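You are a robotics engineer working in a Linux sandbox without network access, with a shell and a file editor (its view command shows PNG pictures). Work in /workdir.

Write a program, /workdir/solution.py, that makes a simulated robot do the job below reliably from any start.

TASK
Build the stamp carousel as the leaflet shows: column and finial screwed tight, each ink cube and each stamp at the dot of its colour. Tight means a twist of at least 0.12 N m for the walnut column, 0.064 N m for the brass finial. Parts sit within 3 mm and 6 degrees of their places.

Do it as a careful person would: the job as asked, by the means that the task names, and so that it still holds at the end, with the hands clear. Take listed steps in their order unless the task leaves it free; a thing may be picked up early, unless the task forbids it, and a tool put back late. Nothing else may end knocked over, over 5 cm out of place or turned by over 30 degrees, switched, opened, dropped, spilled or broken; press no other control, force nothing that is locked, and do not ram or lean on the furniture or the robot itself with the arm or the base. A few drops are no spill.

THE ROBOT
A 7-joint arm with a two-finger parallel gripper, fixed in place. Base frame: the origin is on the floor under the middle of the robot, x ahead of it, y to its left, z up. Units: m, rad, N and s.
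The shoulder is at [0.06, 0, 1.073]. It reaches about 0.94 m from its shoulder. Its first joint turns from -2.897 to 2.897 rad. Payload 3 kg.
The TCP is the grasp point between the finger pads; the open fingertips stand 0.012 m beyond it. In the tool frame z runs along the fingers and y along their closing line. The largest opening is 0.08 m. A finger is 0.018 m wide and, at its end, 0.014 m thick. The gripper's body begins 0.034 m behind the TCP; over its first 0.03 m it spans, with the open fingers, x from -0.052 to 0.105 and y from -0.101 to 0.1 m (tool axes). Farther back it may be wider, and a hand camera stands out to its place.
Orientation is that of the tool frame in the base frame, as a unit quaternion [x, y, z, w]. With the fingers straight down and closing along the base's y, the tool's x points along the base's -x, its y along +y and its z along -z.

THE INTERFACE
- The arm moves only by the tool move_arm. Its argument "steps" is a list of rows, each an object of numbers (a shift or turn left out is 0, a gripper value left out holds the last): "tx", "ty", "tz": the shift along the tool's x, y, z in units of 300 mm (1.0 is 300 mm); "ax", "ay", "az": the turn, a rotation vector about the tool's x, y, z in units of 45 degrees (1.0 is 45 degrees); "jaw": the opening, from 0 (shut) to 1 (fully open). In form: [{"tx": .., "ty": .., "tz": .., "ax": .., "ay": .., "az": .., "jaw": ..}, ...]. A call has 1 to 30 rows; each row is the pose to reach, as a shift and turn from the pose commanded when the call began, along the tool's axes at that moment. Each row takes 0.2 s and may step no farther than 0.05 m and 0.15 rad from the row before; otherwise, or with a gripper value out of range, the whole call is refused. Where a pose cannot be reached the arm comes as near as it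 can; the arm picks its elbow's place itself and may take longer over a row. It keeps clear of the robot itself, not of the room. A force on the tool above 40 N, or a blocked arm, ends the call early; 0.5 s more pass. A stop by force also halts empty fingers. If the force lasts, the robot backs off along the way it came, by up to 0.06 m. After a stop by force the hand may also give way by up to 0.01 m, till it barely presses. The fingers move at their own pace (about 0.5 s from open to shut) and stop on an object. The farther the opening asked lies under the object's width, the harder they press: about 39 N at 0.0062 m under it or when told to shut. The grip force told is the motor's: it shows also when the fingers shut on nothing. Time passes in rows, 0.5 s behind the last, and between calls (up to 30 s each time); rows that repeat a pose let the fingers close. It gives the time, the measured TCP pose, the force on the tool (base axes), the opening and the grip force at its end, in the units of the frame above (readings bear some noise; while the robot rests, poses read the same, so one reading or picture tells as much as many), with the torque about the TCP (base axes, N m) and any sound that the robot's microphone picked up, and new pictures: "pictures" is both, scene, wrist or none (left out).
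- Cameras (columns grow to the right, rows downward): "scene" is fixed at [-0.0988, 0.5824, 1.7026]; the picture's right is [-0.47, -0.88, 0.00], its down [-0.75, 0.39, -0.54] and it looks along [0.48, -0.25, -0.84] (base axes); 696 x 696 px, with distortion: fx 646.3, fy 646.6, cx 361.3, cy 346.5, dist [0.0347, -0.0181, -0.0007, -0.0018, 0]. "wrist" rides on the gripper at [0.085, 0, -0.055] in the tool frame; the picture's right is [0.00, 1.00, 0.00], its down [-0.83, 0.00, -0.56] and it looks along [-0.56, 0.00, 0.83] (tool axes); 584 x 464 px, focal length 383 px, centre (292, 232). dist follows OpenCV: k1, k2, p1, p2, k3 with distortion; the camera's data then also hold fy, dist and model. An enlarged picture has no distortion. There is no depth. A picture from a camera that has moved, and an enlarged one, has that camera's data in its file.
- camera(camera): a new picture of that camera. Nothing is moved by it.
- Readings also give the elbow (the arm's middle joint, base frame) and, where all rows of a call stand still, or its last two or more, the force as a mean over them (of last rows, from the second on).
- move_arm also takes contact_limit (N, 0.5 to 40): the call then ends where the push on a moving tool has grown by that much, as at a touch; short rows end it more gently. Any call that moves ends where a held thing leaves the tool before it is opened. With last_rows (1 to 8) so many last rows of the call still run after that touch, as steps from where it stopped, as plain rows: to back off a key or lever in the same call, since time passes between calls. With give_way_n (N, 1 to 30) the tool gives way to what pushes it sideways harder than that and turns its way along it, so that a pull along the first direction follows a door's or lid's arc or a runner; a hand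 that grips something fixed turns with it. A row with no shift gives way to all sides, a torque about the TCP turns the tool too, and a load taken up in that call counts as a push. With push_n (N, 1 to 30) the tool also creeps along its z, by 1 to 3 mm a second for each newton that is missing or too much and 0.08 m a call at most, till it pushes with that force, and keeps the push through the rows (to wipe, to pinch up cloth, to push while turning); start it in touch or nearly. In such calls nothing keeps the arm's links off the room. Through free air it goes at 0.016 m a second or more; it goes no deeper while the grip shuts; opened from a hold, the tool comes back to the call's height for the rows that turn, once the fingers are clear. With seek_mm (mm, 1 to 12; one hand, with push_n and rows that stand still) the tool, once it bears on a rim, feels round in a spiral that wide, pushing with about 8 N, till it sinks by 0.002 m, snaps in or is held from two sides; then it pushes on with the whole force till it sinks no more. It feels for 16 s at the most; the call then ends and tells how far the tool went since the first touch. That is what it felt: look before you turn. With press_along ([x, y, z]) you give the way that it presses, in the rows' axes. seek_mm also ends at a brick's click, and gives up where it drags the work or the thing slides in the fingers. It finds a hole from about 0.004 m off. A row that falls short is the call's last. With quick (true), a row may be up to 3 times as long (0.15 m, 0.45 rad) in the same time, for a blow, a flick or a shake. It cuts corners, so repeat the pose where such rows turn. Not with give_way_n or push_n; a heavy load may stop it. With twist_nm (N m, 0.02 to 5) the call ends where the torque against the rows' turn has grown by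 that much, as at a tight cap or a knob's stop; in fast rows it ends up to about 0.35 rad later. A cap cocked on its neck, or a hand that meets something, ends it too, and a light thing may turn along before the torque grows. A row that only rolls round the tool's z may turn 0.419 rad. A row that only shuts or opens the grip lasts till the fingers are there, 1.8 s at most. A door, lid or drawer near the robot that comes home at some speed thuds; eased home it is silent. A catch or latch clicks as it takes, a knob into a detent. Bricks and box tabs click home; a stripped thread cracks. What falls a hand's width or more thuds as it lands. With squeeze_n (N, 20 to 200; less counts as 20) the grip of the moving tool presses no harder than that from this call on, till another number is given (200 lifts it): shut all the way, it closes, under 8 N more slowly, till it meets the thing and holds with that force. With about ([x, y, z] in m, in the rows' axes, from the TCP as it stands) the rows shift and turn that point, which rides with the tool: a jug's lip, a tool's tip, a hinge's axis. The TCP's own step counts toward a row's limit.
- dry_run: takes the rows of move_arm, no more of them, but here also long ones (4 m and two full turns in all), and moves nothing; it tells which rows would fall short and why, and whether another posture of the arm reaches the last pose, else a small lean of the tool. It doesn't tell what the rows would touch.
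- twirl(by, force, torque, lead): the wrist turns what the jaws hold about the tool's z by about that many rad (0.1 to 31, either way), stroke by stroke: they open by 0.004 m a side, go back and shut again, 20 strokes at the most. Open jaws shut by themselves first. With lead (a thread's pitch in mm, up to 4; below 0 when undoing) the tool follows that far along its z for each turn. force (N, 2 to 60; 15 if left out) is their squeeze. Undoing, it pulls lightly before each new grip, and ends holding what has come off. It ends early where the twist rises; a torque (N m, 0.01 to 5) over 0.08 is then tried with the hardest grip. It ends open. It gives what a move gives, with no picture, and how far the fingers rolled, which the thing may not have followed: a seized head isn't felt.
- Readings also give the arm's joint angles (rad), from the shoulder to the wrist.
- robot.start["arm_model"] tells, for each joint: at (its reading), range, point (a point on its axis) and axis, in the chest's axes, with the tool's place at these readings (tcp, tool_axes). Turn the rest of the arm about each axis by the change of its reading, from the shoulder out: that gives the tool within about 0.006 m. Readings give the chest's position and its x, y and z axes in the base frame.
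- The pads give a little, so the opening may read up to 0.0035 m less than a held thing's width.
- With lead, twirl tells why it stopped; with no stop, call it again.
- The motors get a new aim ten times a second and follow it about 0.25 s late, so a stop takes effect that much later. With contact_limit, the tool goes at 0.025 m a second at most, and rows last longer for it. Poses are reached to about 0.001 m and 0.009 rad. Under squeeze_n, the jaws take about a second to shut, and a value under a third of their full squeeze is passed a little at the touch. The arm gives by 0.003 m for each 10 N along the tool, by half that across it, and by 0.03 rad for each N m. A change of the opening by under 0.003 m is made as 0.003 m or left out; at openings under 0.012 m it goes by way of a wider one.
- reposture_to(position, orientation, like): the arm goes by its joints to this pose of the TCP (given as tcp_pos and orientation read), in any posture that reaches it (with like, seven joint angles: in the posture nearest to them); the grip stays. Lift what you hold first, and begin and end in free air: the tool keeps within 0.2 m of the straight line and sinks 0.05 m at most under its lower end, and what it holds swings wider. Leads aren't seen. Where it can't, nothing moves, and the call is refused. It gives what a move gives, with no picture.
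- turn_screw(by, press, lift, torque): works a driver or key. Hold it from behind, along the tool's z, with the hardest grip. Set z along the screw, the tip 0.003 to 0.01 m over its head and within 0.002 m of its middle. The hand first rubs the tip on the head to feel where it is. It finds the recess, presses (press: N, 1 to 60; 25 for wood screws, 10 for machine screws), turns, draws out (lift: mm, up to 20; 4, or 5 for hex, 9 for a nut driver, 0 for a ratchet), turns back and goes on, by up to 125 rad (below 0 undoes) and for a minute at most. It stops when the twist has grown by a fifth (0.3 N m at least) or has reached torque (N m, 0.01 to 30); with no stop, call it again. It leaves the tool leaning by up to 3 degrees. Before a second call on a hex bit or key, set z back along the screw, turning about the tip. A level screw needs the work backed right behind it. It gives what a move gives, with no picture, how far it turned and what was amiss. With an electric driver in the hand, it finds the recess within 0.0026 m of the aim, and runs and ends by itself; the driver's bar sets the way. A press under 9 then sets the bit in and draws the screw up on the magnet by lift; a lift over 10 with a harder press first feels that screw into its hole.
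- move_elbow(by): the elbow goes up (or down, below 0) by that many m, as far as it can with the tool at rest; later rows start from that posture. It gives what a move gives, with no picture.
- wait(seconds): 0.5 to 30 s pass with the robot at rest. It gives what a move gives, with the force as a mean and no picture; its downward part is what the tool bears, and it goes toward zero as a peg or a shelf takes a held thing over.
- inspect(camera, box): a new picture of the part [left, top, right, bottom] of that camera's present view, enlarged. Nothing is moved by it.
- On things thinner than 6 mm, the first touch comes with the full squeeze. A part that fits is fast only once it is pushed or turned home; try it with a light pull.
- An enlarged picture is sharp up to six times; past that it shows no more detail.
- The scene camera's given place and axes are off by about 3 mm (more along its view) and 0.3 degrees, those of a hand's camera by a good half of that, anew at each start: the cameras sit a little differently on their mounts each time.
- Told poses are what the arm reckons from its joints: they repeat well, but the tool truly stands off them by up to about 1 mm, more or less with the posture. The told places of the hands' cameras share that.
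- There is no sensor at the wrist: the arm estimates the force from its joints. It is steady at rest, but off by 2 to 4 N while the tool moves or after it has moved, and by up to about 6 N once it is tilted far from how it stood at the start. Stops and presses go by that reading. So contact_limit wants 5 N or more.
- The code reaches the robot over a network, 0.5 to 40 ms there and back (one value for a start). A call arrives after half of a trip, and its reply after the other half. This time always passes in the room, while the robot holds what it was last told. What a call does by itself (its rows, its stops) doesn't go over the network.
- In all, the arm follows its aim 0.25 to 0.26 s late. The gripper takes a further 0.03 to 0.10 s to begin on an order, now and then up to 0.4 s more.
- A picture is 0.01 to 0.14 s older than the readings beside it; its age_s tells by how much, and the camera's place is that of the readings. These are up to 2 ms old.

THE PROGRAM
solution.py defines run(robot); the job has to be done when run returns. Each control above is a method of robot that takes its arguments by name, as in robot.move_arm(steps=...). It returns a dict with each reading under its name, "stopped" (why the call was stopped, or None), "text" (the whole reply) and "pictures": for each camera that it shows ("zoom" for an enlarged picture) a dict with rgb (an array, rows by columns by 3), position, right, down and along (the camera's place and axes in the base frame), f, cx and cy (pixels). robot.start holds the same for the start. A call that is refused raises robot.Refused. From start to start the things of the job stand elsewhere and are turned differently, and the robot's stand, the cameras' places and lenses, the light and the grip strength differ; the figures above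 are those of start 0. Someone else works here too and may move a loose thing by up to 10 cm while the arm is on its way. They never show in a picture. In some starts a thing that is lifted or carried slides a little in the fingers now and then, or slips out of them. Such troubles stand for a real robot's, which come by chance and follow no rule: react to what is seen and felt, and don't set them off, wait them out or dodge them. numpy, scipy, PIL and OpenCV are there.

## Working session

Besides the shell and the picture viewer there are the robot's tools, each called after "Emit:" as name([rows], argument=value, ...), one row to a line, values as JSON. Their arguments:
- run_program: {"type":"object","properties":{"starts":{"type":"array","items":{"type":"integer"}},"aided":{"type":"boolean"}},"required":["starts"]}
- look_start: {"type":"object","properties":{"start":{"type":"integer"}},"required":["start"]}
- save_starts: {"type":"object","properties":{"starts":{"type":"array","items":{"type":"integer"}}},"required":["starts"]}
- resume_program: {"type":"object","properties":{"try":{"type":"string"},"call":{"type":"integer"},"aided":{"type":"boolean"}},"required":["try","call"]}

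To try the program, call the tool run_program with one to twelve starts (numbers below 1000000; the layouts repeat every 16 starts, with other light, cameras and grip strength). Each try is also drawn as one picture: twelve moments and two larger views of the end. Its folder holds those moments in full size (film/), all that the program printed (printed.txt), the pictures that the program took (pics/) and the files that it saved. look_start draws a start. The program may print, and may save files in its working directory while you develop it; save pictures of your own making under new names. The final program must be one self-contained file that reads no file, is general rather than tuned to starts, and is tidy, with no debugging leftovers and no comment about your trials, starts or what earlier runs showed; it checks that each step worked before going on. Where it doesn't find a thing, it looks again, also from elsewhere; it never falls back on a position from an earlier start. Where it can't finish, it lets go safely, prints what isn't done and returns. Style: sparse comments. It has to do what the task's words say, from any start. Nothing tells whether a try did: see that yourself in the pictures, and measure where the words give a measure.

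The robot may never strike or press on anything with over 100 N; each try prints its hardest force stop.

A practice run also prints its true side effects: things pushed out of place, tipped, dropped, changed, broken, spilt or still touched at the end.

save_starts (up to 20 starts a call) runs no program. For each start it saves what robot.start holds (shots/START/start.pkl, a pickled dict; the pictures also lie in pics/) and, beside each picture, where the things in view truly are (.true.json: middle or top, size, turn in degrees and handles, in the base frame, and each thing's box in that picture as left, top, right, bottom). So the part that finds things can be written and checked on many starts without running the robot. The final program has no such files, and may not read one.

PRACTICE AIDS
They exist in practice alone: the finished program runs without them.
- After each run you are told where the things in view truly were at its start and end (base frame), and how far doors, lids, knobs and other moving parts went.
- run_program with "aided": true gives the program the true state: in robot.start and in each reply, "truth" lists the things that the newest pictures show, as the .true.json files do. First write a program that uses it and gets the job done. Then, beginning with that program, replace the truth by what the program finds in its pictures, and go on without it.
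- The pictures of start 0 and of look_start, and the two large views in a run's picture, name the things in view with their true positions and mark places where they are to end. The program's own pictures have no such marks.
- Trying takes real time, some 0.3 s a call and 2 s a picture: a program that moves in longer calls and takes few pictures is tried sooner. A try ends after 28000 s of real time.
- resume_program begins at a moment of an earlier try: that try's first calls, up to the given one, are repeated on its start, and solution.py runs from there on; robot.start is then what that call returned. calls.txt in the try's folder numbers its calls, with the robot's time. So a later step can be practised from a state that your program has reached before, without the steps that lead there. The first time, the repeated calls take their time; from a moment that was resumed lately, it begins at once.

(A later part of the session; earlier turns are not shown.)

```bash
cd /workdir/dev && cat src/e_plan.py src/f_worker.py
```

```text
# ---------------------------------------------------------------- planning

GRIPS = {  # heights along a part's axis at which it may be gripped, with its width there; the first serves to fit it
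    "cube": ((14, 32), (9, 32)), "finial": ((8, 26), (13, 26)), "wheel": ((13, 30),),
    "stamp": ((53, 24), (7, 32), (30, 10)), "column": ((104, 12), (75, 22), (45, 22))}
SETTLES_FROM = {"cube": 0.2, "finial": 0.2, "wheel": 0.03, "stamp": 0.06, "column": 0.05}
GRIP_DEPTH, JAW_ROOM, HOVER = 7 * MM, 13 * MM, 60 * MM


class Grasp:
    def __init__(self, part, height, width, around, pitch):
        self.style = (height, pitch)
        self.width = width * MM
        self.opening = self.width + JAW_ROOM
        R = turn(Z * around) @ turn(Y * pitch) @ tool_down(0)
        depth = GRIP_DEPTH + 2 * MM * abs(np.sin(2 * pitch))
        self.hand = Pose(Z * height * MM - depth * R[:, 2], R)
        self.tool = part.pose @ self.hand
        self.hover = self.tool + -HOVER * self.tool.axis
        self.lean = angle_between(self.tool.axis, -Z)
        self.is_straight = pitch == 0 and height == GRIPS[part.kind][0][0]


class Planner:
    def __init__(self, bench, arm):
        self.bench, self.arm = bench, arm

    def is_free(self, tool, opening, margin, close=(), load=None):
        """Whether the hand, and its load (a part and its pose in the hand), keep clear of everything."""
        bench = self.bench
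        boxes = np.array(HAND_BODY + finger_blocks(opening)) * MM
        corners = tool.place(boxes.reshape(-1, 3))
        x, y, z = bench.board.local(corners).T
        z = z + BOARD_THICKNESS * (bench.inset(corners) < -3 * MM)
        if z.min() < 2 * MM or np.any((y > LEAFLET_FRONT + 0.45 * z) & (z < 0.29)):
            return False
        skin = None
        if load:
            skin = (tool @ load[1]).place(load[0].shape.skin)
        for part in bench.others(load and load[0]):
            if norm(part.middle - tool.p) > part.shape.radius + 0.2:
                continue
            room = 1 * MM if part in close else margin
            points = tool.local(part.pose.place(part.shape.skin))
            outside = np.maximum(boxes[:, :1] - points, points - boxes[:, -1:]).clip(0)
            if norm(outside, axis=2).min() < room:
                return False
            points = corners if skin is None or part in close else np.vstack([corners, skin])
            points = points[norm(points - part.middle, axis=1) < part.shape.radius + room]
            if len(points) and part.shape.gap(part.pose.local(points)).min() < 0.7 * room:
                return False
        return True

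    def can_stand(self, tool, opening, margin=10 * MM, load=None):
        return self.is_free(tool, opening, margin, (), load) and self.arm.chain.solve(tool) is not None

    def can_work(self, tool, retreat, opening, margin, close=(), load=None):
        """Whether the tool can get to a pose along a straight line, and back."""
        close = (self.bench.foot, self.bench.wheel, *close)
        return (all(self.is_free(tool + retreat * t, opening, margin, close, load) for t in (0, 0.25, 0.5, 1))
                and all(self.arm.chain.solve(tool + retreat * t) is not None for t in (0, 1)))

    def awkwardness(self, tool):
        """How far the wrist is rolled from the middle of its range."""
        return abs(wrap(lean_and_yaw(tool.R)[1] - self.arm.chain.bearing(tool.p) - HANDY_YAW))

    def route(self, goal, opening, load):
        """Up, across and down, no higher than need be."""
        start, chain = self.arm.pose, self.arm.chain
        joints = chain.solve(goal)
        roll = 0 if joints is None else joints[6] - self.arm.joints[6]
        hint = wrap(chain.bearing(goal.p) - chain.bearing(start.p)) - roll
        for z in max(start.p[2], goal.p[2]) + np.arange(0, 0.25, 0.015):
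            a, b = (pose + Z * (z - pose.p[2]) for pose in (start, goal))
            way = glide(a, b, hint, shift=0.02, angle=0.2)[:-1]
            if all(self.is_free(pose, opening, 14 * MM, (), load) for pose in way):
                break
        shift = 0.03 if load else 0.045
        legs = [glide(start, a, shift=shift), glide(a, b, hint, shift), glide(b, goal, shift=shift)]
        return [leg for leg, rise in zip(legs, (z - start.p[2], 1, z - goal.p[2])) if rise > 2 * MM]

    def grasps(self, part, straight):
        """Ways to grip the part as it lies, the plainest first."""
        if part.kind == "cube":
            arounds = np.arange(4) * np.pi / 2
        else:
            arounds = heading(part.pose.R[2]) + np.arange(24) * np.pi / 12
        pitches = [0] if straight else np.radians(np.arange(-176, 184, 4))
        grips = GRIPS[part.kind][:1 if straight else None]
        ranked = []
        for (rank, (height, width)), around in itertools.product(enumerate(grips), arounds):
            roll = abs(part.pose.R[2] @ level(around + np.pi / 2))
            for pitch in pitches if roll < 0.5 else ():
                if part.pose.R[2] @ (np.cos(pitch) * Z + np.sin(pitch) * level(around)) > 0.55:
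                    grasp = Grasp(part, height, width, around, pitch)
                    ranked.append((grasp.lean + 2 * roll + 0.3 * rank + 0.1 * self.awkwardness(grasp.tool), grasp))
        return [grasp for _, grasp in sorted(ranked, key=lambda entry: entry[0])]

    def can_take(self, part, grasp, margin):
        return self.can_work(grasp.tool, grasp.hover.p - grasp.tool.p, grasp.opening, margin, [part])

    def straight_grasp(self, part, liking=None):
        if rest_of(part.pose) != UPRIGHT:
            return None
        grasps = self.grasps(part, straight=True)
        if liking:
            grasps.sort(key=lambda grasp: norm(grasp.tool.R - liking.tool.R) > 0.3)
        return next((grasp for margin in (8 * MM, 4 * MM) for grasp in grasps if self.can_take(part, grasp, margin)),
                    None)

    def free_spots(self, part):
        """Places on the mat with room all round, at a handy reach."""
        bench = self.bench
        spots = bench.board.place(block(np.arange(-0.32, 0.33, 0.02), np.arange(-0.08, 0.09, 0.02), [0]))
        room = np.full(len(spots), 0.1)
        for other in bench.others(part):
            skin = other.pose.place(other.shape.skin[::4])
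            room = np.minimum(room, norm(spots[:, None, :2] - skin[:, :2], axis=2).min(1))
        reach = norm((spots - bench.shoulder)[:, :2], axis=1)
        cost = 0.1 * norm(spots - part.middle, axis=1) + 2 * (abs(reach - 0.56) - 0.13).clip(0) - room
        return [spots[i] for i in np.argsort(cost) if room[i] > 35 * MM][:24]

    def set_down_stance(self, part, hand, rest, opening):
        """The tool's pose over a spot at the origin that leaves the part nearest to that rest, and how near."""
        held = hand.inverse()
        aim = 0 if rest == UPRIGHT else SIDE_TILT.get(part.kind, np.inf)
        tools = [Pose(np.zeros(3), tool_down(0) @ turn(Y * pitch)) for pitch in np.radians(np.arange(-60, 61))]
        for miss, tool in sorted(((abs((t @ held).tilt - aim), t) for t in tools), key=lambda entry: entry[0]):
            if miss > SETTLES_FROM[part.kind]:
                break
            pose = tool @ held
            tool = tool + -np.r_[pose.place(part.shape.middle)[:2], pose.place(part.shape.corners)[:, 2].min()]
            if tool.place(np.vstack(HAND_BODY + finger_blocks(opening)) * MM)[:, 2].min() > 2.5 * MM:
                return tool, miss
        return None, np.inf

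    def can_stand_up(self, part, pose, opening):
        """Whether the hand could come slantwise at the top end of a part lying there."""
        R = tool_down(heading(pose.axis) + np.pi) @ turn(Y * 0.87)
        tool = Pose(pose.place(Z * GRIPS[part.kind][0][0] * MM) - 0.015 * R[:, 2], R)
        return self.can_work(tool, -tool.axis * 1.3 * HOVER, opening, 20 * MM, (), (part, tool.inverse() @ pose))

    def set_down(self, part, hand, rest, opening, spots):
        stance, _ = self.set_down_stance(part, hand, rest, opening)
        if stance is None:
            return None
        load = (part, hand.inverse())
        for choosy, spot in itertools.product((True, False) if rest == ON_SIDE else (False,), spots):
            for tool in sorted((Pose(spot, turn(Z * k * np.pi / 6)) @ stance for k in range(12)), key=self.awkwardness):
                if (not choosy or self.can_stand_up(part, tool @ load[1], opening)) and all(
                        self.can_work(tool, way * HOVER, opening, 10 * MM, (), load) for way in (Z, -tool.axis)):
                    return tool
        return None

    def removal(self, part):
        """A grasp, and the rest to leave the part in, that bring it nearer to standing within easy reach."""
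        spots = self.free_spots(part)
        grasps = self.grasps(part, straight=False)
        styles = {grasp.style: grasp for grasp in grasps}
        for rest in (UPRIGHT, ON_SIDE):
            misses = {style: self.set_down_stance(part, grasp.hand, rest, grasp.opening)[1]
                      for style, grasp in styles.items()}
            usable = sorted((g for g in grasps if misses[g.style] < 1), key=lambda g: int(misses[g.style] / 0.07))
            for margin, grasp in itertools.product((8 * MM, 4 * MM), usable):
                if misses[grasp.style] < 1 and self.can_take(part, grasp, margin):
                    if self.set_down(part, grasp.hand, rest, grasp.opening, spots):
                        return grasp, rest
                    misses[grasp.style] = np.inf
        return None, None


# ---------------------------------------------------------------- looking, picking and carrying

SLIDING = np.array([0.2 * MM, 0.3 * MM, 3 * MM, 0.005, 0.004, 0.01])
PIVOTING = np.array([2 * MM, 0.3 * MM, 3 * MM, 0.02, 0.1, 0.02])
MOUNT_SLACK = np.array([2 * MM, 2 * MM, 2 * MM, 0.004, 0.004, 0.004])
WHOLE_BOARD = (-0.27, 0, 0.27)


class Worker:
    def __init__(self, robot):
        self.robot = robot
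        self.arm = Arm(robot)
        self.bench = Bench(self.arm.chain.shoulder)
        self.planner = Planner(self.bench, self.arm)
        pictures = robot.start["pictures"]
        self.wrist, self.scene = (Camera(name, np.array(pictures[name]["rgb"].shape[1::-1]))
                                  for name in ("wrist", "scene"))
        self.lens = View(pictures["wrist"], self.wrist)
        self.mount = self.arm.pose.inverse() @ self.lens.told
        self.held = self.grasp = self.in_hand = None
        self.lost = set()

    @property
    def load(self):
        return self.held and (self.held, self.in_hand)

    def look(self, point=None, radius=None):
        """A picture from the hand; enlarged, if a point is given."""
        if point is None:
            picture = self.robot.camera(camera="wrist")["pictures"]["wrist"]
        else:
            size, local = self.wrist.size, (self.arm.pose @ self.mount).local(point)
            half = np.round(size * np.clip(radius * self.lens.f / local[2] / size[1], 1 / 12, 1 / 2))
            centre = np.round(np.clip(local[:2] / local[2] * self.lens.f + self.lens.centre, half, size - half))
            box = [int(value) for value in (*(centre - half), *(centre + half))]
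            picture = self.robot.inspect(camera="wrist", box=box)["pictures"]["zoom"]
        if self.held:
            self.held.pose = self.arm.pose @ self.in_hand
        return View(picture, self.wrist, (finger_shape(self.arm.opening).pieces, self.arm.pose))

    def look_at(self, part):
        return self.look(part.middle, part.shape.radius + 14 * MM)

    def overview(self):
        reply = self.robot.inspect(camera="scene", box=[0, 0, *map(int, self.scene.size)])
        return View(reply["pictures"]["zoom"], self.scene)

    def viewpoint(self, point, yaw, slants, distance):
        """A tool pose from which the camera looks at the point, at the first of the slants that can be had."""
        for slant in slants:
            R = tool_down(yaw) @ turn(Y * (angle_between(self.mount.axis, Z) - slant))
            tool = Pose(point - R @ (self.mount.axis * distance + self.mount.p), R)
            if self.planner.can_stand(tool, self.arm.opening, 20 * MM, self.load):
                return tool
        return None

    def perch(self, point):
        """A tool pose at the point with the fingers down, turned as little from the present one as can be."""
        yaw = lean_and_yaw(self.arm.pose.R)[1]
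        for more in sorted(np.arange(-5, 6) * 0.6, key=abs):
            if self.planner.can_stand(Pose(point, tool_down(yaw + more)), self.arm.opening):
                return Pose(point, tool_down(yaw + more))
        raise Trouble("there is no place to look from")

    def check(self, stopped=None):
        """Raises if the load has gone, or if the arm was stopped."""
        if self.held and (self.arm.opening < self.grasp.width - 6 * MM or self.arm.grip < 3):
            part, self.held = self.held, None
            part.pose = None
            self.lost.add(part)
            raise Trouble(f"the {part.name} slipped out of the fingers")
        if stopped:
            raise Trouble(stopped)

    def travel(self, goal):
        arm = self.arm
        for twisted in (abs(arm.joints[2]) > 1 and not self.held, True):
            if twisted:
                self.unwind()
            for leg in self.planner.route(goal, arm.opening, self.load):
                stopped = arm.follow(leg)
                self.check(stopped if stopped != FELL_SHORT else None)
                if stopped:
                    break
            if norm(arm.pose.p - goal.p) < 5 * MM and norm(arm.pose.R - goal.R) < 0.07:
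                return
        raise Trouble(FELL_SHORT)

    def unwind(self):
        """Brings the arm back to its plain posture, high over the bench."""
        arm, z = self.arm, self.bench.board.p[2] + 0.33
        bearing = arm.chain.bearing(arm.pose.p)
        x, y, _ = arm.chain.shoulder + 0.5 * level(bearing)
        arm.move(arm.pose + Z * max(z - arm.pose.p[2], 0))
        self.check(arm.reposture(Pose([x, y, z], tool_down(bearing + HANDY_YAW))))

    # ------------------------------------------------------------ finding things

    def sweep(self, along, out=-0.04, yaw=0.0, distance=0.42):
        """Pictures of the bench from above, at places along the board."""
        board, views = self.bench.board, []
        points = [board.place(np.array([x, out, 0])) for x in along]
        if norm(points[-1] - self.arm.pose.p) < norm(points[0] - self.arm.pose.p):
            points.reverse()
        for point in points:
            tools = (self.viewpoint(point, board.yaw - np.pi / 2 + yaw + more, (0.3, 0.45, 0.6, 0.15, 0.75), distance)
                     for more in (0, 0.6, -0.6, 1.2, -1.2))
            tool = next((tool for tool in tools if tool), None)
            if tool:
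                self.travel(tool)
                views.append(self.look())
        return views

    def survey(self):
        bench = self.bench
        self.arm.set_jaws(Arm.FULL_OPENING)
        self.scene.balance(self.overview())
        bench.map_board([self.overview()])
        views = self.sweep(WHOLE_BOARD)
        self.wrist.balance(views[len(views) // 2])
        views = [View(view.picture, self.wrist, view.fingers) for view in views]
        poses = [pose for view, z in itertools.product(views, bench.board.p[2] + np.arange(-8, 9) * 4 * MM)
                 for pose in poses_from_dots(view, FOOT_DOTS, z)[:1]]
        if not bench.accept(bench.foot, bench.best_of(bench.foot, poses, views, shift_grid(2 * MM, 2 * MM)), 0.3):
            raise Trouble("the foot is not in view")
        bench.map_board(views + [self.overview()], bench.foot.pose.p[2])
        self.lost = {part for part in bench.parts[1:] if not bench.search(part, views)}
        self.calibrate()
        bench.map_board(views + [self.overview()], bench.foot.pose.p[2])
        for part in bench.others(bench.foot, bench.peg):
            part.pose = bench.settle(part, part.pose, views)
        bench.foot.placed = True

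    def take_stock(self):
        """Looks anew where the loose parts are."""
        bench, views = self.bench, self.sweep(WHOLE_BOARD)
        for part in bench.parts:
            if not part.placed and views:
                found = part.pose and bench.remeasure(part, views) or bench.search(part, views)
                (self.lost.discard if found else self.lost.add)(part)

    def calibrate(self):
        """Learns how the camera sits on the hand, from pictures of the foot taken all round."""
        foot, views = self.bench.foot, []
        centre = foot.pose.p + Z * FOOT_TOP
        for yaw, slant in ((1.7, 0.6), (2.4, 0.2), (3.1, 0.6), (3.9, 0.9), (4.6, 0.6), (5.3, 0.2), (6.0, 0.6)):
            tools = (self.viewpoint(centre, self.arm.chain.bearing(centre) + yaw, [slant], distance)
                     for distance in (0.23, 0.28, 0.33))
            tool = next((tool for tool in tools if tool), None)
            if tool:
                self.travel(tool)
                views.append(self.look())
        others = self.bench.others(foot)
        pose = fit(foot.shape, foot.pose, views, others, LEVEL, reaches=(6, 5, 4, 3, 2, 1.2, 0.7), mount_slack=MOUNT_SLACK)
        if len(views) < 3 or min(edge_match(foot.shape, pose, view, others)[0] for view in views) < 0.4:
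            self.wrist.correction = Pose(np.zeros(3))
            raise Trouble("the pictures of the foot disagree")
        foot.pose = pose

    def find(self, part):
        """Looks for a part from here, and then from farther and farther afield."""
        self.lost.add(part)
        looks = ((0.55, lambda: [self.look()]),
                 (0.35, lambda: self.sweep(WHOLE_BOARD)),
                 (0.3, lambda: self.sweep((-0.42, -0.14, 0.14, 0.42), 0.06, 0.9, 0.36)),
                 (0.3, lambda: self.sweep((-0.42, -0.14, 0.14, 0.42), -0.1, -0.9, 0.36)),
                 (0.25, lambda: [self.overview()]))
        for least, look in looks:
            views = look()
            if views and self.bench.search(part, views, least):
                self.lost.discard(part)
                return
        raise Trouble(f"the {part.name} is nowhere to be seen")

    def look_twice(self, tool, take):
        """Pictures from a place to the side, and then from the tool pose itself."""
        planner, views = self.planner, []
        sides = [tool.turned(tool.axis * angle, tool.p) for angle in (1, -1, 0.6, -0.6)]
        sides[:2] = sorted(sides[:2], key=planner.awkwardness)
        sides += [tool + (0.04 * Z + 0.07 * level(k * np.pi / 3)) for k in range(6)]
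        side = next((pose for pose in sides if planner.can_stand(pose, self.arm.opening)), None)
        for pose in (side, tool) if side else (tool,):
            self.travel(pose)
            views.append(take())
        return views

    # ------------------------------------------------------------ handling things

    def choose_grasp(self, part, liking=None):
        """A grasp, and the rest to set the part down in; no rest, if it can be fitted from that grasp."""
        grasp = self.planner.straight_grasp(part, liking)
        return (grasp, None) if grasp else self.planner.removal(part)

    def fetch(self, part, just_move=False):
        """Takes the part by its proper grip, after standing it up or bringing it nearer if need be."""
        bench = self.bench
        for _ in range(12):
            if part in self.lost:
                self.find(part)
            grasp, rest = self.choose_grasp(part)
            if not grasp:
                self.make_room(part)
                continue
            self.arm.set_jaws(Arm.FULL_OPENING)
            before = part.middle
            if not bench.remeasure(part, self.look_twice(grasp.hover, lambda: self.look_at(part))):
                self.find(part)
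                continue
            grasp, rest = self.planner.removal(part) if just_move else self.choose_grasp(part, grasp)
            if not grasp or norm(part.middle - before) > 8 * MM:
                continue
            self.take(part, grasp)
            if rest is None:
                return
            self.put_aside(rest)
            if just_move:
                return
        raise Trouble(f"the {part.name} cannot be taken")

    def make_room(self, part):
        """Moves the nearest neighbour that can be moved out of the way."""
        neighbours = [other for other in self.bench.others(part, self.bench.foot, self.bench.peg)
                      if not other.placed and norm(other.middle - part.middle) < other.shape.radius + 0.1]
        for other in sorted(neighbours, key=lambda other: norm(other.middle - part.middle)):
            if self.planner.removal(other)[0]:
                return self.fetch(other, just_move=True)
        self.lost.add(part)
        raise Trouble(f"the hand cannot get at the {part.name}")

    def take(self, part, grasp):
        arm = self.arm
        if norm(arm.pose.p - grasp.hover.p) > 10 * MM or norm(arm.pose.R - grasp.hover.R) > 0.2:
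            self.travel(grasp.hover)
        self.check(arm.follow(glide(arm.pose, grasp.hover) * 2, opening=grasp.opening))
        self.check(arm.creep(grasp.tool, limit=8, shift=5 * MM))
        self.check(arm.settle(grasp.tool))
        in_hand = arm.pose.inverse() @ part.pose
        arm.set_jaws(0)
        if not -4.5 * MM < arm.opening - grasp.width < 1.5 * MM:
            self.lost.add(part)
            raise Trouble(f"the fingers did not close on the {part.name}")
        if part is self.bench.column and not self.bench.peg.pose:
            self.bench.peg.pose = part.pose
        self.held, self.grasp, self.in_hand = part, grasp, in_hand
        part.placed = False
        if self.bench.hangs(part):
            self.check(arm.creep(arm.pose + Z * STAMP_LIFT))
            self.check(arm.creep(arm.pose + unit((part.pose.p - self.bench.wheel.pose.p) * [1, 1, 0]) * 0.045))
        self.check(arm.move(arm.pose + Z * 22 * MM, shift=8 * MM))

    def measure_load(self):
        """Finds how the part sits in the fingers now: it may have slid down, or even have pivoted."""
        part, tool = self.held, self.arm.pose
        part.pose = tool @ self.in_hand
        view = self.look_at(part)
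        grip, jaw_axis = tool @ Pose(Z * GRIP_DEPTH), tool.R[:, 1]
        down = unit(jaw_axis * jaw_axis[2] - Z)

        def best_fit(slides, pitches, slack, doubt):
            for slide, pitch in itertools.product(slides, pitches):
                pose = (part.pose + down * slide * MM).turned(jaw_axis * pitch, grip.p)
                pose = fit(part.shape, pose, [view], [], slack, grip, reaches=(2, 1.2, 0.7, 0.5))
                yield edge_match(part.shape, pose, view, [])[0] - doubt - 0.004 * abs(slide), pose

        fits = list(best_fit((0, 3, 6, 9, -3), [0], SLIDING, 0))
        if max(score for score, _ in fits) < 0.65:
            fits += best_fit((0, 4, 8), np.arange(-5, 6) * 0.08, PIVOTING, 0.1)
        score, pose = max(fits, key=lambda entry: entry[0])
        if score < 0.3:
            raise Trouble(f"the {part.name} is not as expected in the fingers")
        part.pose, self.in_hand = pose, tool.inverse() @ pose

    def carrying(self, point, yaw):
        """The tool pose, of that yaw, at which the load stands upright on the point."""
        R = tool_down(yaw)
        R = turn(swing(R @ self.in_hand.axis, Z)) @ R
        return Pose(point - R @ self.in_hand.p, R)

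    def lower(self, tool, beyond=3 * MM, force=6):
        """Goes down to the tool pose till the load touches; tells how far above that pose it did."""
        self.arm.creep(tool + -Z * beyond, force)
        self.check()
        return self.arm.pose.p[2] - tool.p[2]

    def release(self):
        part, self.held = self.held, None
        part.pose = self.arm.pose @ self.in_hand
        self.arm.set_jaws(self.grasp.opening)

    def withdraw(self, distance=HOVER):
        self.check(self.arm.move(self.arm.pose + -distance * self.arm.pose.axis, shift=0.02))

    def put_aside(self, rest):
        part, planner = self.held, self.planner
        part.pose = self.arm.pose @ self.in_hand
        spots = planner.free_spots(part)
        tool = planner.set_down(part, self.in_hand.inverse(), rest, self.grasp.opening, spots)
        if not tool:
            raise Trouble(f"there is no place to put the {part.name}")
        self.travel(tool + Z * 20 * MM)
        self.measure_load()
        better = planner.set_down(part, self.in_hand.inverse(), rest, self.grasp.opening, spots) or tool
        if norm(better.p - tool.p) > 15 * MM or norm(better.R - tool.R) > 0.3:
            self.travel(better + Z * 20 * MM)
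        self.check(self.arm.move(better + Z * 8 * MM, shift=0.01))
        self.lower(better)
        self.release()
        self.withdraw()
        yaw = part.pose.yaw if rest == UPRIGHT else heading(part.pose.axis)
        part.pose = part.resting(rest, yaw, self.bench.ground(part.middle))
```

```bash
cd /workdir/dev && cat src/g_job.py tail.py rp.py lg; ls /workdir/runs /workdir/dev
```

```text
# ---------------------------------------------------------------- the job

THREADS = {  # pitch in mm, twist to tighten with, height of the TCP on the part while tightening
    "column": (1.25, 0.2, 97 * MM), "finial": (1.0, 0.12, 15 * MM)}
THREAD_LENGTH = 5.5 * MM
PROBES = [np.zeros(3)] + [r * MM * level(k * 2.4) for k, r in enumerate(np.linspace(1, 2.6, 11))]


class Job(Worker):
    def home(self, part):
        """Where the part belongs."""
        foot, wheel = self.bench.foot.pose, self.bench.wheel.pose
        if part.kind == "cube":
            return foot @ Pose(FOOT_DOTS[part.colour] * [1, 1, 0] + Z * RECESS_FLOOR)
        if part.kind == "stamp":
            out = heading(WHEEL_DOTS[part.colour])
            return wheel @ Pose(level(out) * STAMP_RADIUS + Z * (WHEEL_DISC - KNOB_UNDERSIDE), turn(Z * out))
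        if part.kind == "wheel":
            return foot @ Pose(Z * (FOOT_TOP + COLUMN_SHOULDER), turn(Z * np.pi / 2))
        if part.kind == "finial":
            return wheel @ Pose(Z * (FINIAL_SEAT - COLUMN_SHOULDER))
        return foot @ Pose(Z * FOOT_TOP)

    def base_of(self, part):
        return self.bench.wheel if part.kind in ("stamp", "finial") else self.bench.foot

    def is_home(self, part, leeway=1):
        if part in self.lost:
            return False
        home = self.home(part)
        miss = (part.pose.p - home.p) / leeway
        twist = wrap(part.pose.yaw - home.yaw, np.pi / 2) if part.kind == "cube" else 0
        return norm(miss[:2]) < 2.3 * MM and abs(miss[2]) < 2.3 * MM and max(part.pose.tilt, abs(twist)) < 0.08 * leeway

    def confirm(self, *parts):
        """Looks from two sides which of the parts are at home; tells whether all are."""
        bench, base = self.bench, self.base_of(parts[0])
        for _ in range(2):
            middle = np.mean([self.home(part).place(part.shape.middle) for part in parts], axis=0)
            height = parts[0].shape.middle[2] + (0.08 if len(parts) == 1 else 0.13)
            views = self.look_twice(self.perch(middle + Z * height), self.look)
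            if bench.remeasure(base, views):
                break
            self.find(base)
        for part in parts:
            part.placed = False
            if not bench.remeasure(part, views):
                self.lost.add(part)
            elif self.is_home(part):
                part.pose = Pose([*part.pose.p[:2], self.home(part).p[2]], turn(Z * part.pose.yaw))
                part.placed = True
        return all(part.placed for part in parts)

    def fitting_yaw(self, part, liking=None):
        """A yaw of the tool at which it can take the load home."""
        home, planner = self.home(part), self.planner
        twist = -heading(tool_down(0) @ self.in_hand.R[:, 0])
        if part.kind == "cube":
            yaws = sorted(home.yaw + twist + np.arange(4) * np.pi / 2,
                          key=lambda yaw: planner.awkwardness(self.carrying(home.p, yaw)))
        elif part.kind == "stamp":
            yaws = home.yaw + np.array([0, 0.35, -0.35, 0.7, -0.7, np.pi])
        elif part.kind == "wheel":
            yaws = home.yaw + twist + np.array([0, 0.3, -0.3, 0.6, -0.6, 0.9, -0.9])
        else:
            yaws = self.arm.chain.bearing(home.p) + HANDY_YAW + np.array([0.7, 0, 1.4, -0.7])
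        if liking is not None:
            yaws = sorted(yaws, key=lambda yaw: abs(wrap(yaw - liking)) > 0.15)
        for margin, yaw in itertools.product((8 * MM, 3 * MM), yaws):
            tool = self.carrying(home.p, yaw)
            if planner.can_work(tool, Z * HOVER, self.grasp.opening, margin, self.bench.fitted(), self.load):
                return yaw
        raise Trouble(f"the hand cannot get to the place of the {part.name}")

    def approach(self, part, offset):
        """Brings the load near its place and measures both; returns the tool's yaw for fitting it."""
        base, yaw = self.base_of(part), self.fitting_yaw(part)
        for _ in range(3):
            before, liking = self.home(part).p, yaw
            self.travel(self.carrying(before + offset(yaw), yaw))
            self.measure_load()
            if angle_between(self.in_hand.axis, -Z) > 0.15:
                raise Trouble(f"the {part.name} has turned in the fingers")
            if not self.bench.remeasure(base, [self.look()]):
                self.lost.add(base)
                raise Trouble(f"the {base.name} is not where it was")
            yaw = self.fitting_yaw(part, liking)
            if norm(self.home(part).p - before) < 8 * MM and abs(wrap(yaw - liking)) < 0.2:
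                return yaw
        raise Trouble(f"the {base.name} does not keep still")

    def insert(self, part, yaw, seat, rim, force=6, is_in=lambda: True):
        """Lowers the load past a rim to a seat (heights over its home); where it is caught, tries a little aside."""
        arm = self.arm
        for shift in PROBES:
            tool = self.carrying(self.home(part).p + shift + Z * seat, yaw)
            above = tool + Z * (rim - seat + 4 * MM)
            self.check(arm.move(above, shift=0.01))
            self.check(arm.settle(above))
            if self.lower(tool, force=force) < 2 * MM and is_in():
                return
            self.check(arm.move(above, shift=0.01))
            self.measure_load()
        raise Trouble(f"the {part.name} does not go in")

    def seat_cube(self, cube):
        yaw = self.approach(cube, lambda yaw: Z * 45 * MM)
        self.insert(cube, yaw, 0, FOOT_TOP - RECESS_FLOOR)

    def mount_wheel(self, wheel):
        rim = COLUMN_TOP - COLUMN_SHOULDER
        yaw = self.approach(wheel, lambda yaw: Z * (rim + 20 * MM) - tool_down(yaw) @ [0.06, 0.085, 0])
        self.check(self.arm.move(self.carrying(self.home(wheel).p + Z * (rim + 20 * MM), yaw)))
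        self.insert(wheel, yaw, 0, rim, force=10)

    def catch_thread(self):
        """Gives the load a first part of a turn; tells whether it then withstands a light pull."""
        arm, part = self.arm, self.held
        pose, lead = arm.pose, THREADS[part.kind][0] * MM / (2 * np.pi)
        axis = pose.place(self.in_hand.p)
        self.check(arm.follow([pose.turned(-Z * a, axis) + -Z * a * lead for a in np.arange(1, 17) * 0.125]))
        turned = arm.pose
        if not arm.creep(turned + Z * 6 * MM, shift=1 * MM):
            return False
        self.check(arm.move(turned))
        return True

    def start_thread(self, part):
        yaw = self.approach(part, lambda yaw: Z * 40 * MM)
        self.insert(part, yaw, THREAD_LENGTH, 12 * MM, force=8, is_in=self.catch_thread)

    def tighten(self, part):
        arm = self.arm
        lead, torque, grip_height = THREADS[part.kind]
        home = self.home(part).p
        height, firm = np.clip(part.pose.p[2] - home[2], 0, THREAD_LENGTH), 0
        for _ in range(12):
            tool = Pose(home + Z * (height + grip_height), tool_down(arm.chain.bearing(home) + HANDY_YAW + 1))
            arm.set_jaws(42 * MM)
            self.travel(tool)
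            self.check(arm.settle(tool))
            rolled, tight = arm.twirl(10, lead, torque)
            height = max(height - rolled / (2 * np.pi) * lead * MM, 0)
            firm = firm + 1 if tight else 0
            if firm >= 2 and rolled < 0.4:
                arm.set_jaws(42 * MM)
                part.pose = Pose(home)
                return
        raise Trouble(f"the {part.name} does not get tight")

    def hang_stamp(self, stamp):
        arm = self.arm
        entry = self.home(stamp).R[:, 0] * 44 * MM + Z * STAMP_LIFT
        for _ in range(3):
            yaw = self.approach(stamp, lambda yaw: entry + Z * 30 * MM)
            tool = self.carrying(self.home(stamp).p, yaw)
            self.check(arm.move(tool + entry, shift=0.015))
            self.check(arm.settle(tool + entry))
            if not arm.creep(tool + Z * STAMP_LIFT, shift=4 * MM):
                self.check(arm.settle(tool + Z * STAMP_LIFT))
                self.lower(tool, beyond=0)
                return
            self.check()
            self.check(arm.move(tool + entry, shift=0.01))
        raise Trouble(f"the {stamp.name} does not go into its notch")

    def install(self, part):
        if self.base_of(part) in self.lost:
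            self.find(self.base_of(part))
        if part.kind in THREADS:
            if not self.is_home(part, leeway=3):
                self.fetch(part)
                self.start_thread(part)
                self.release()
            self.tighten(part)
        elif self.is_home(part, leeway=3) and self.confirm(part):
            return
        else:
            self.fetch(part)
            {"cube": self.seat_cube, "wheel": self.mount_wheel, "stamp": self.hang_stamp}[part.kind](part)
            self.release()
        self.withdraw()
        if not self.confirm(part):
            raise Trouble(f"the {part.name} is not in its place")

    def free_hand(self):
        """Sets down what is held, and rises."""
        arm = self.arm
        for rest in (UPRIGHT, ON_SIDE):
            with contextlib.suppress(Trouble):
                self.check()
                if self.held:
                    self.put_aside(rest)
        if self.held:
            self.travel(Pose(self.planner.free_spots(self.held)[0] + Z * 0.15, arm.pose.R))
            arm.creep(arm.pose + -Z * 0.15, shift=5 * MM)
            self.lost.add(self.held)
            self.release()
        arm.set_jaws(arm.opening + JAW_ROOM)
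        arm.move(arm.pose + -0.05 * arm.pose.axis, shift=0.015)
        arm.set_jaws(Arm.FULL_OPENING)

    def attempt(self, step, *arguments, tries=6):
        """Runs a step till it works; after each mishap the hand is freed and the bench is looked over."""
        for n in range(tries):
            try:
                if n and self.bench.foot.placed:
                    self.free_hand()
                    self.take_stock()
                step(*arguments)
                return True
            except (Trouble, self.robot.Refused) as trouble:
                print(f"Mishap: {trouble}")
        with contextlib.suppress(Trouble, self.robot.Refused):
            self.free_hand()
        return False

    def complete(self, parts):
        """Installs a group of parts, and makes sure that none was disturbed by the later ones."""
        for _ in range(3):
            done = [part.placed or self.attempt(self.install, part) for part in parts]
            if len(parts) == 1 or not all(done):
                break
            self.attempt(self.confirm, *parts, tries=2)
            if all(part.placed for part in parts):
                break
        return all(part.placed for part in parts)

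    def build(self):
        """Returns the parts that are not in their places."""
        bench = self.bench
        if self.attempt(self.survey):
            self.complete(bench.cubes)
            if all(self.complete([part]) for part in (bench.column, bench.wheel, bench.finial)):
                self.complete(bench.stamps)
            self.attempt(self.sweep, [0], tries=2)
        return [part.name for part in bench.parts[1:] if not part.placed]


def run(robot):
    missing = Job(robot).build()
    print("Not in place: " + ", ".join(missing) if missing else "The carousel is built.")


# ================================================================ DEV ONLY
import time as _time, pickle as _pickle, traceback as _tb
np.set_printoptions(precision=1, suppress=True, linewidth=200)
_LOG = open("log.txt", "w", buffering=1)
_S = {"job": None, "truth": {}, "n": 0, "clock": 0, "last": None, "dump": []}
def _log(*a): print("%4d %6.1f" % (_S["n"], _S["clock"]), *a, file=_LOG)
def _tru(part):
    for n, t in _S["truth"].items():
        if n.split()[-1] == part.kind and (part.colour is None or n.split()[0] == part.colour): return t
def _desc(part, pose):
    if pose is None: return "None"
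    m = pose.place(part.shape.middle); t = _tru(part)
    s = "%s t%.1f y%.1f" % (m * 1e3, np.degrees(pose.tilt), np.degrees(pose.yaw))
    return s + (" ERR %s tt%s" % ((m - t["centre"]) * 1e3, t["tilt"]) if t else "")
class _Robot:
    def __init__(s, r): s._r = r; s.start = r.start; s.Refused = r.Refused; s.take(r.start)
    def take(s, r):
        _S["clock"] = r.get("clock", _S["clock"])
        if r.get("truth"): _S["truth"].update({t["name"]: t for t in r["truth"]})
    def __getattr__(s, n):
        def f(**k):
            try: r = getattr(s._r, n)(**k)
            except s._r.Refused as e: _log("REFUSED", n, e); raise
            _S["n"] += 1; s.take(r)
            for p in (r.get("pictures") or {}).values(): p["call"] = _S["n"]
            std = ("clock", "tcp_pos", "orientation", "contact_force", "torque", "opening", "gripper_force", "joint angles", "elbow", "chest", "stops so far", "mean force", "truth", "pic", "joints allow")
            ex = [l.replace("the force on the tool changed by as much as was asked", "TOUCH").split("; the commanded")[0][:170] for l in r["text"].split("\n") if l and not l.startswith(std)] if n not in ("camera", "inspect") else []
            if ex or n in ("reposture_to", "move_elbow"): _log("   ", n, np.array(r["tcp_pos"]) * 1e3, "F", r["contact_force"], "op", r["opening"], ex, "q", np.round(r["joint angles"], 1))
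            return r
        return f
def _wrap(cls, name, post=None, pre=None):
    f = getattr(cls, name)
    def g(self, *a, **k):
        if pre: pre(self, *a, **k)
        r = f(self, *a, **k)
        if post: post(self, r, *a, **k)
        return r
    setattr(cls, name, g)
def _draw(tag, part, pose, views, others):
    ims = []
    for v in views[:3]:
        im = v.picture["rgb"].copy()
        if pose is not None:
            for x, y in v.project(outline(v, part.shape, pose, others)[0]): cv2.circle(im, (int(x * 8), int(y * 8)), 5, (255, 0, 255), -1, cv2.LINE_AA, 3)
        ims.append(cv2.resize(im, (584, 464)))
    cv2.imwrite("v%04d_%s_%s.jpg" % (_S["n"], tag, part.name.replace(" ", "_")), np.hstack(ims)[..., ::-1])
def _pp(p): return p and (p.p, p.R)
def _state(kind, part, views):
    j = _S["job"]; b = j.bench
    e = dict(kind=kind, n=_S["n"], part=part.name, board=_pp(b.board), shoulder=b.shoulder, parts={p.name: (_pp(p.pose), p.placed) for p in b.parts + [b.peg]},
             cams={c.name: (c.gains, _pp(c.correction)) for c in (j.wrist, j.scene)}, truth=dict(_S["truth"]), tool=_pp(j.arm.pose), in_hand=_pp(j.in_hand),
             views=[dict({k: x for k, x in v.picture.items() if k != "rgb"}, cam=v.camera.name, fingers=v.fingers and (v.fingers[0], _pp(v.fingers[1]))) for v in views])
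    with open("dump.pkl", "ab") as f: _pickle.dump(e, f)
_wrap(Job, "__init__", post=lambda s, r, *a: _S.update(job=s))
_wrap(Bench, "accept", pre=lambda s, part, found, least: (_log("  see", part.name, "e%.2f c%.2f" % found[:2], _desc(part, found[2])), _S.update(last=found[2])))
_wrap(Bench, "remeasure", pre=lambda s, part, views: _state("rem", part, views), post=lambda s, r, part, views, **k: _draw("rem" if r else "REMFAIL", part, _S["last"] or part.pose, views, s.others(part, s.peg)))
_wrap(Bench, "search", pre=lambda s, part, views, *a: _state("search", part, views), post=lambda s, r, part, views, *a: (_S["n"] > 40 or not r) and _draw("search" if r else "SEARCHFAIL", part, _S["last"], views, s.others(part, s.peg)))
_wrap(Worker, "look", post=lambda s, r, *a, **k: (_S.update(view=r), _S.pop("loading", 0) and _state("load", s.held, [r])))
_wrap(Worker, "measure_load", pre=lambda s: _S.update(ih=s.in_hand, loading=1), post=lambda s, r: (_log("  load", s.held.name, "e%.2f" % edge_match(s.held.shape, s.held.pose, _S["view"], [])[0], "d", (s.in_hand.p - _S["ih"].p) * 1e3, "rot", np.degrees(turn_vector(s.in_hand.R @ _S["ih"].R.T)), "p", s.in_hand.p * 1e3, _desc(s.held, s.held.pose).partition("ERR")[2]), _draw("load", s.held, s.held.pose, [_S["view"]], [])))
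_wrap(Worker, "take", pre=lambda s, part, g: _log(" take", part.name, g.style[0], "pitch %.0f lean %.0f" % (np.degrees(g.style[1]), np.degrees(g.lean))), post=lambda s, r, *a: _log("  opening", s.arm.opening, s.arm.grip))
_wrap(Worker, "lower", post=lambda s, r, *a, **k: _log("  lowered to %.1f" % (r * 1e3)))
_wrap(Worker, "put_aside", pre=lambda s, rest: _log(" put_aside", rest))
_wrap(Worker, "find", pre=lambda s, part: _log(" FIND", part.name))
_wrap(Worker, "unwind", pre=lambda s: _log(" UNWIND", s.arm.joints))
_wrap(Worker, "make_room", pre=lambda s, part: _log(" MAKE_ROOM", part.name))
_wrap(Worker, "calibrate", post=lambda s, r: _log(" mount", s.wrist.correction.p * 1e3, turn_vector(s.wrist.correction.R) * 1e3, _desc(s.bench.foot, s.bench.foot.pose)))
_wrap(Job, "is_home", post=lambda s, r, part, leeway=1: leeway == 1 and part.pose and _log("  home?", r, part.name, s.home(part).local(part.pose.p) * 1e3))
_wrap(Job, "catch_thread", post=lambda s, r: _log("  caught", r))
_wrap(Job, "attempt", pre=lambda s, step, *a, **k: _log("STEP", step.__name__, *[getattr(p, "name", p) for p in a]))
_init = Trouble.__init__
def _ti(s, *a): _log("TROUBLE", *a); _init(s, *a)
Trouble.__init__ = _ti
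_run = run
def run(robot):
    t = _time.process_time()
    try: _run(_Robot(robot))
    except Exception: _log(_tb.format_exc()); raise
    _log("END cpu %.0f" % (_time.process_time() - t))
import sys,time,pickle,glob; sys.path[:0]=['/workdir/dev']
from core import *; from mont import *
from PIL import Image
np.set_printoptions(precision=1,suppress=True,linewidth=160)
def P(x): return x and Pose(*x)
def entries(run,kind=None,part=None,ns=None):
    with open(f'/workdir/runs/{run}/dump.pkl','rb') as f:
        while True:
            try: e=pickle.load(f)
            except EOFError: return
            if (kind is None or e['kind'] in kind) and (part is None or part in e['part']) and (ns is None or e['n'] in ns): e['run']=run; yield e
import functools
@functools.cache
def files(run):
    calls=[int(l.split()[0]) for l in open(f'/workdir/runs/{run}/calls.txt') if l.split()[-1] in('camera','inspect')]
    fs=sorted(glob.glob(f'/workdir/runs/{run}/pics/*.png'),key=lambda f:int(f.split('/')[-1].split('_')[0]))[2:]
    assert len(fs)==len(calls),(len(fs),len(calls))
    return dict(zip(calls,fs))
def load(e):
    B=Bench(e['shoulder']); B.board=P(e['board'])
    for p in B.parts+[B.peg]: p.pose,p.placed=P(e['parts'][p.name][0]),e['parts'][p.name][1]
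    cams={}
    for n,(g,c) in e['cams'].items(): cams[n]=Camera(n,None); cams[n].gains=g; cams[n].correction=P(c)
    V=[]
    for v in e['views']:
        f=files(e['run'])[v['call']]
        V.append(View(dict(v,rgb=np.array(Image.open(f).convert('RGB'))),cams[v['cam']],v['fingers'] and (v['fingers'][0],P(v['fingers'][1]))))
    return B,next(p for p in B.parts if p.name==e['part']),V
def tru(T,part):
    for n,t in T.items():
        if n.split()[-1]==part.kind and (part.colour is None or n.split()[0]==part.colour): return t
def err(e,part,pose=None):
    t=tru(e['truth'],part); return t and ((pose or part.pose).place(part.shape.middle)-t['centre'])*1e3
def draw(view,items,others=(),k=1):
    im=cv2.resize(view.picture['rgb'],None,fx=k,fy=k,interpolation=cv2.INTER_CUBIC).copy()
    for shape,pose in items:
        Q,_,_=outline(view,shape,pose,others)
        for x,y in (view.project(Q)+.5)*k-.5: cv2.circle(im,(int(round(x*8)),int(round(y*8))),6,(255,0,255),-1,cv2.LINE_AA,3)
    return im
def ims(run,names,cols=2,size=(584,464)):
    out=[]
    for n in names:
        im=np.array(Image.open(glob.glob(f'/workdir/runs/{run}/v{n}*')[0]))
        out+=[im[:,i:i+584] for i in range(0,im.shape[1],584)]
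    mont(out,cols,size,path='/workdir/dev/t.jpg')
if __name__=='__main__': ims(sys.argv[1],sys.argv[3:],int(sys.argv[2]),(584,464) if int(sys.argv[2])<3 else (420,334))
#!/bin/bash
# lg RUN [from to]: condensed log
sed -e 's/  */ /g' -e 's/\[ /[/g' /workdir/runs/$1/log.txt | awk -v a=${2:-0} -v b=${3:-99999} '$1>=a && $1<=b' | grep -E -e "${G:-.}" | cut -c1-${W:-150}
/workdir/dev:
all.png
build.sh
colstat.py
core.py
d2.py
data.py
dbg.py
leaf.png
leaf.py
lg
lib0.py
lib1.py
meas.py
meas2.py
meas3.py
mont.py
off.py
rp.py
src
src_v1
survey_tail.py
t.jpg
t.png
t2.png
t3.png
t4.png
t5.png
t_close.py
t_plan.py
t_survey.py
tail.py
x_push.py
x_still.py

/workdir/runs:
002_start0
003_start15
004_start1
005_start2
006_start2
007_start2
008_start2
009_start1
010_start0
010_start14
010_start17
010_start20
010_start29
010_start3
010_start6
010_start9
011_start2
011_start9
012_start2
013_start2
013_start9
014_start9
```

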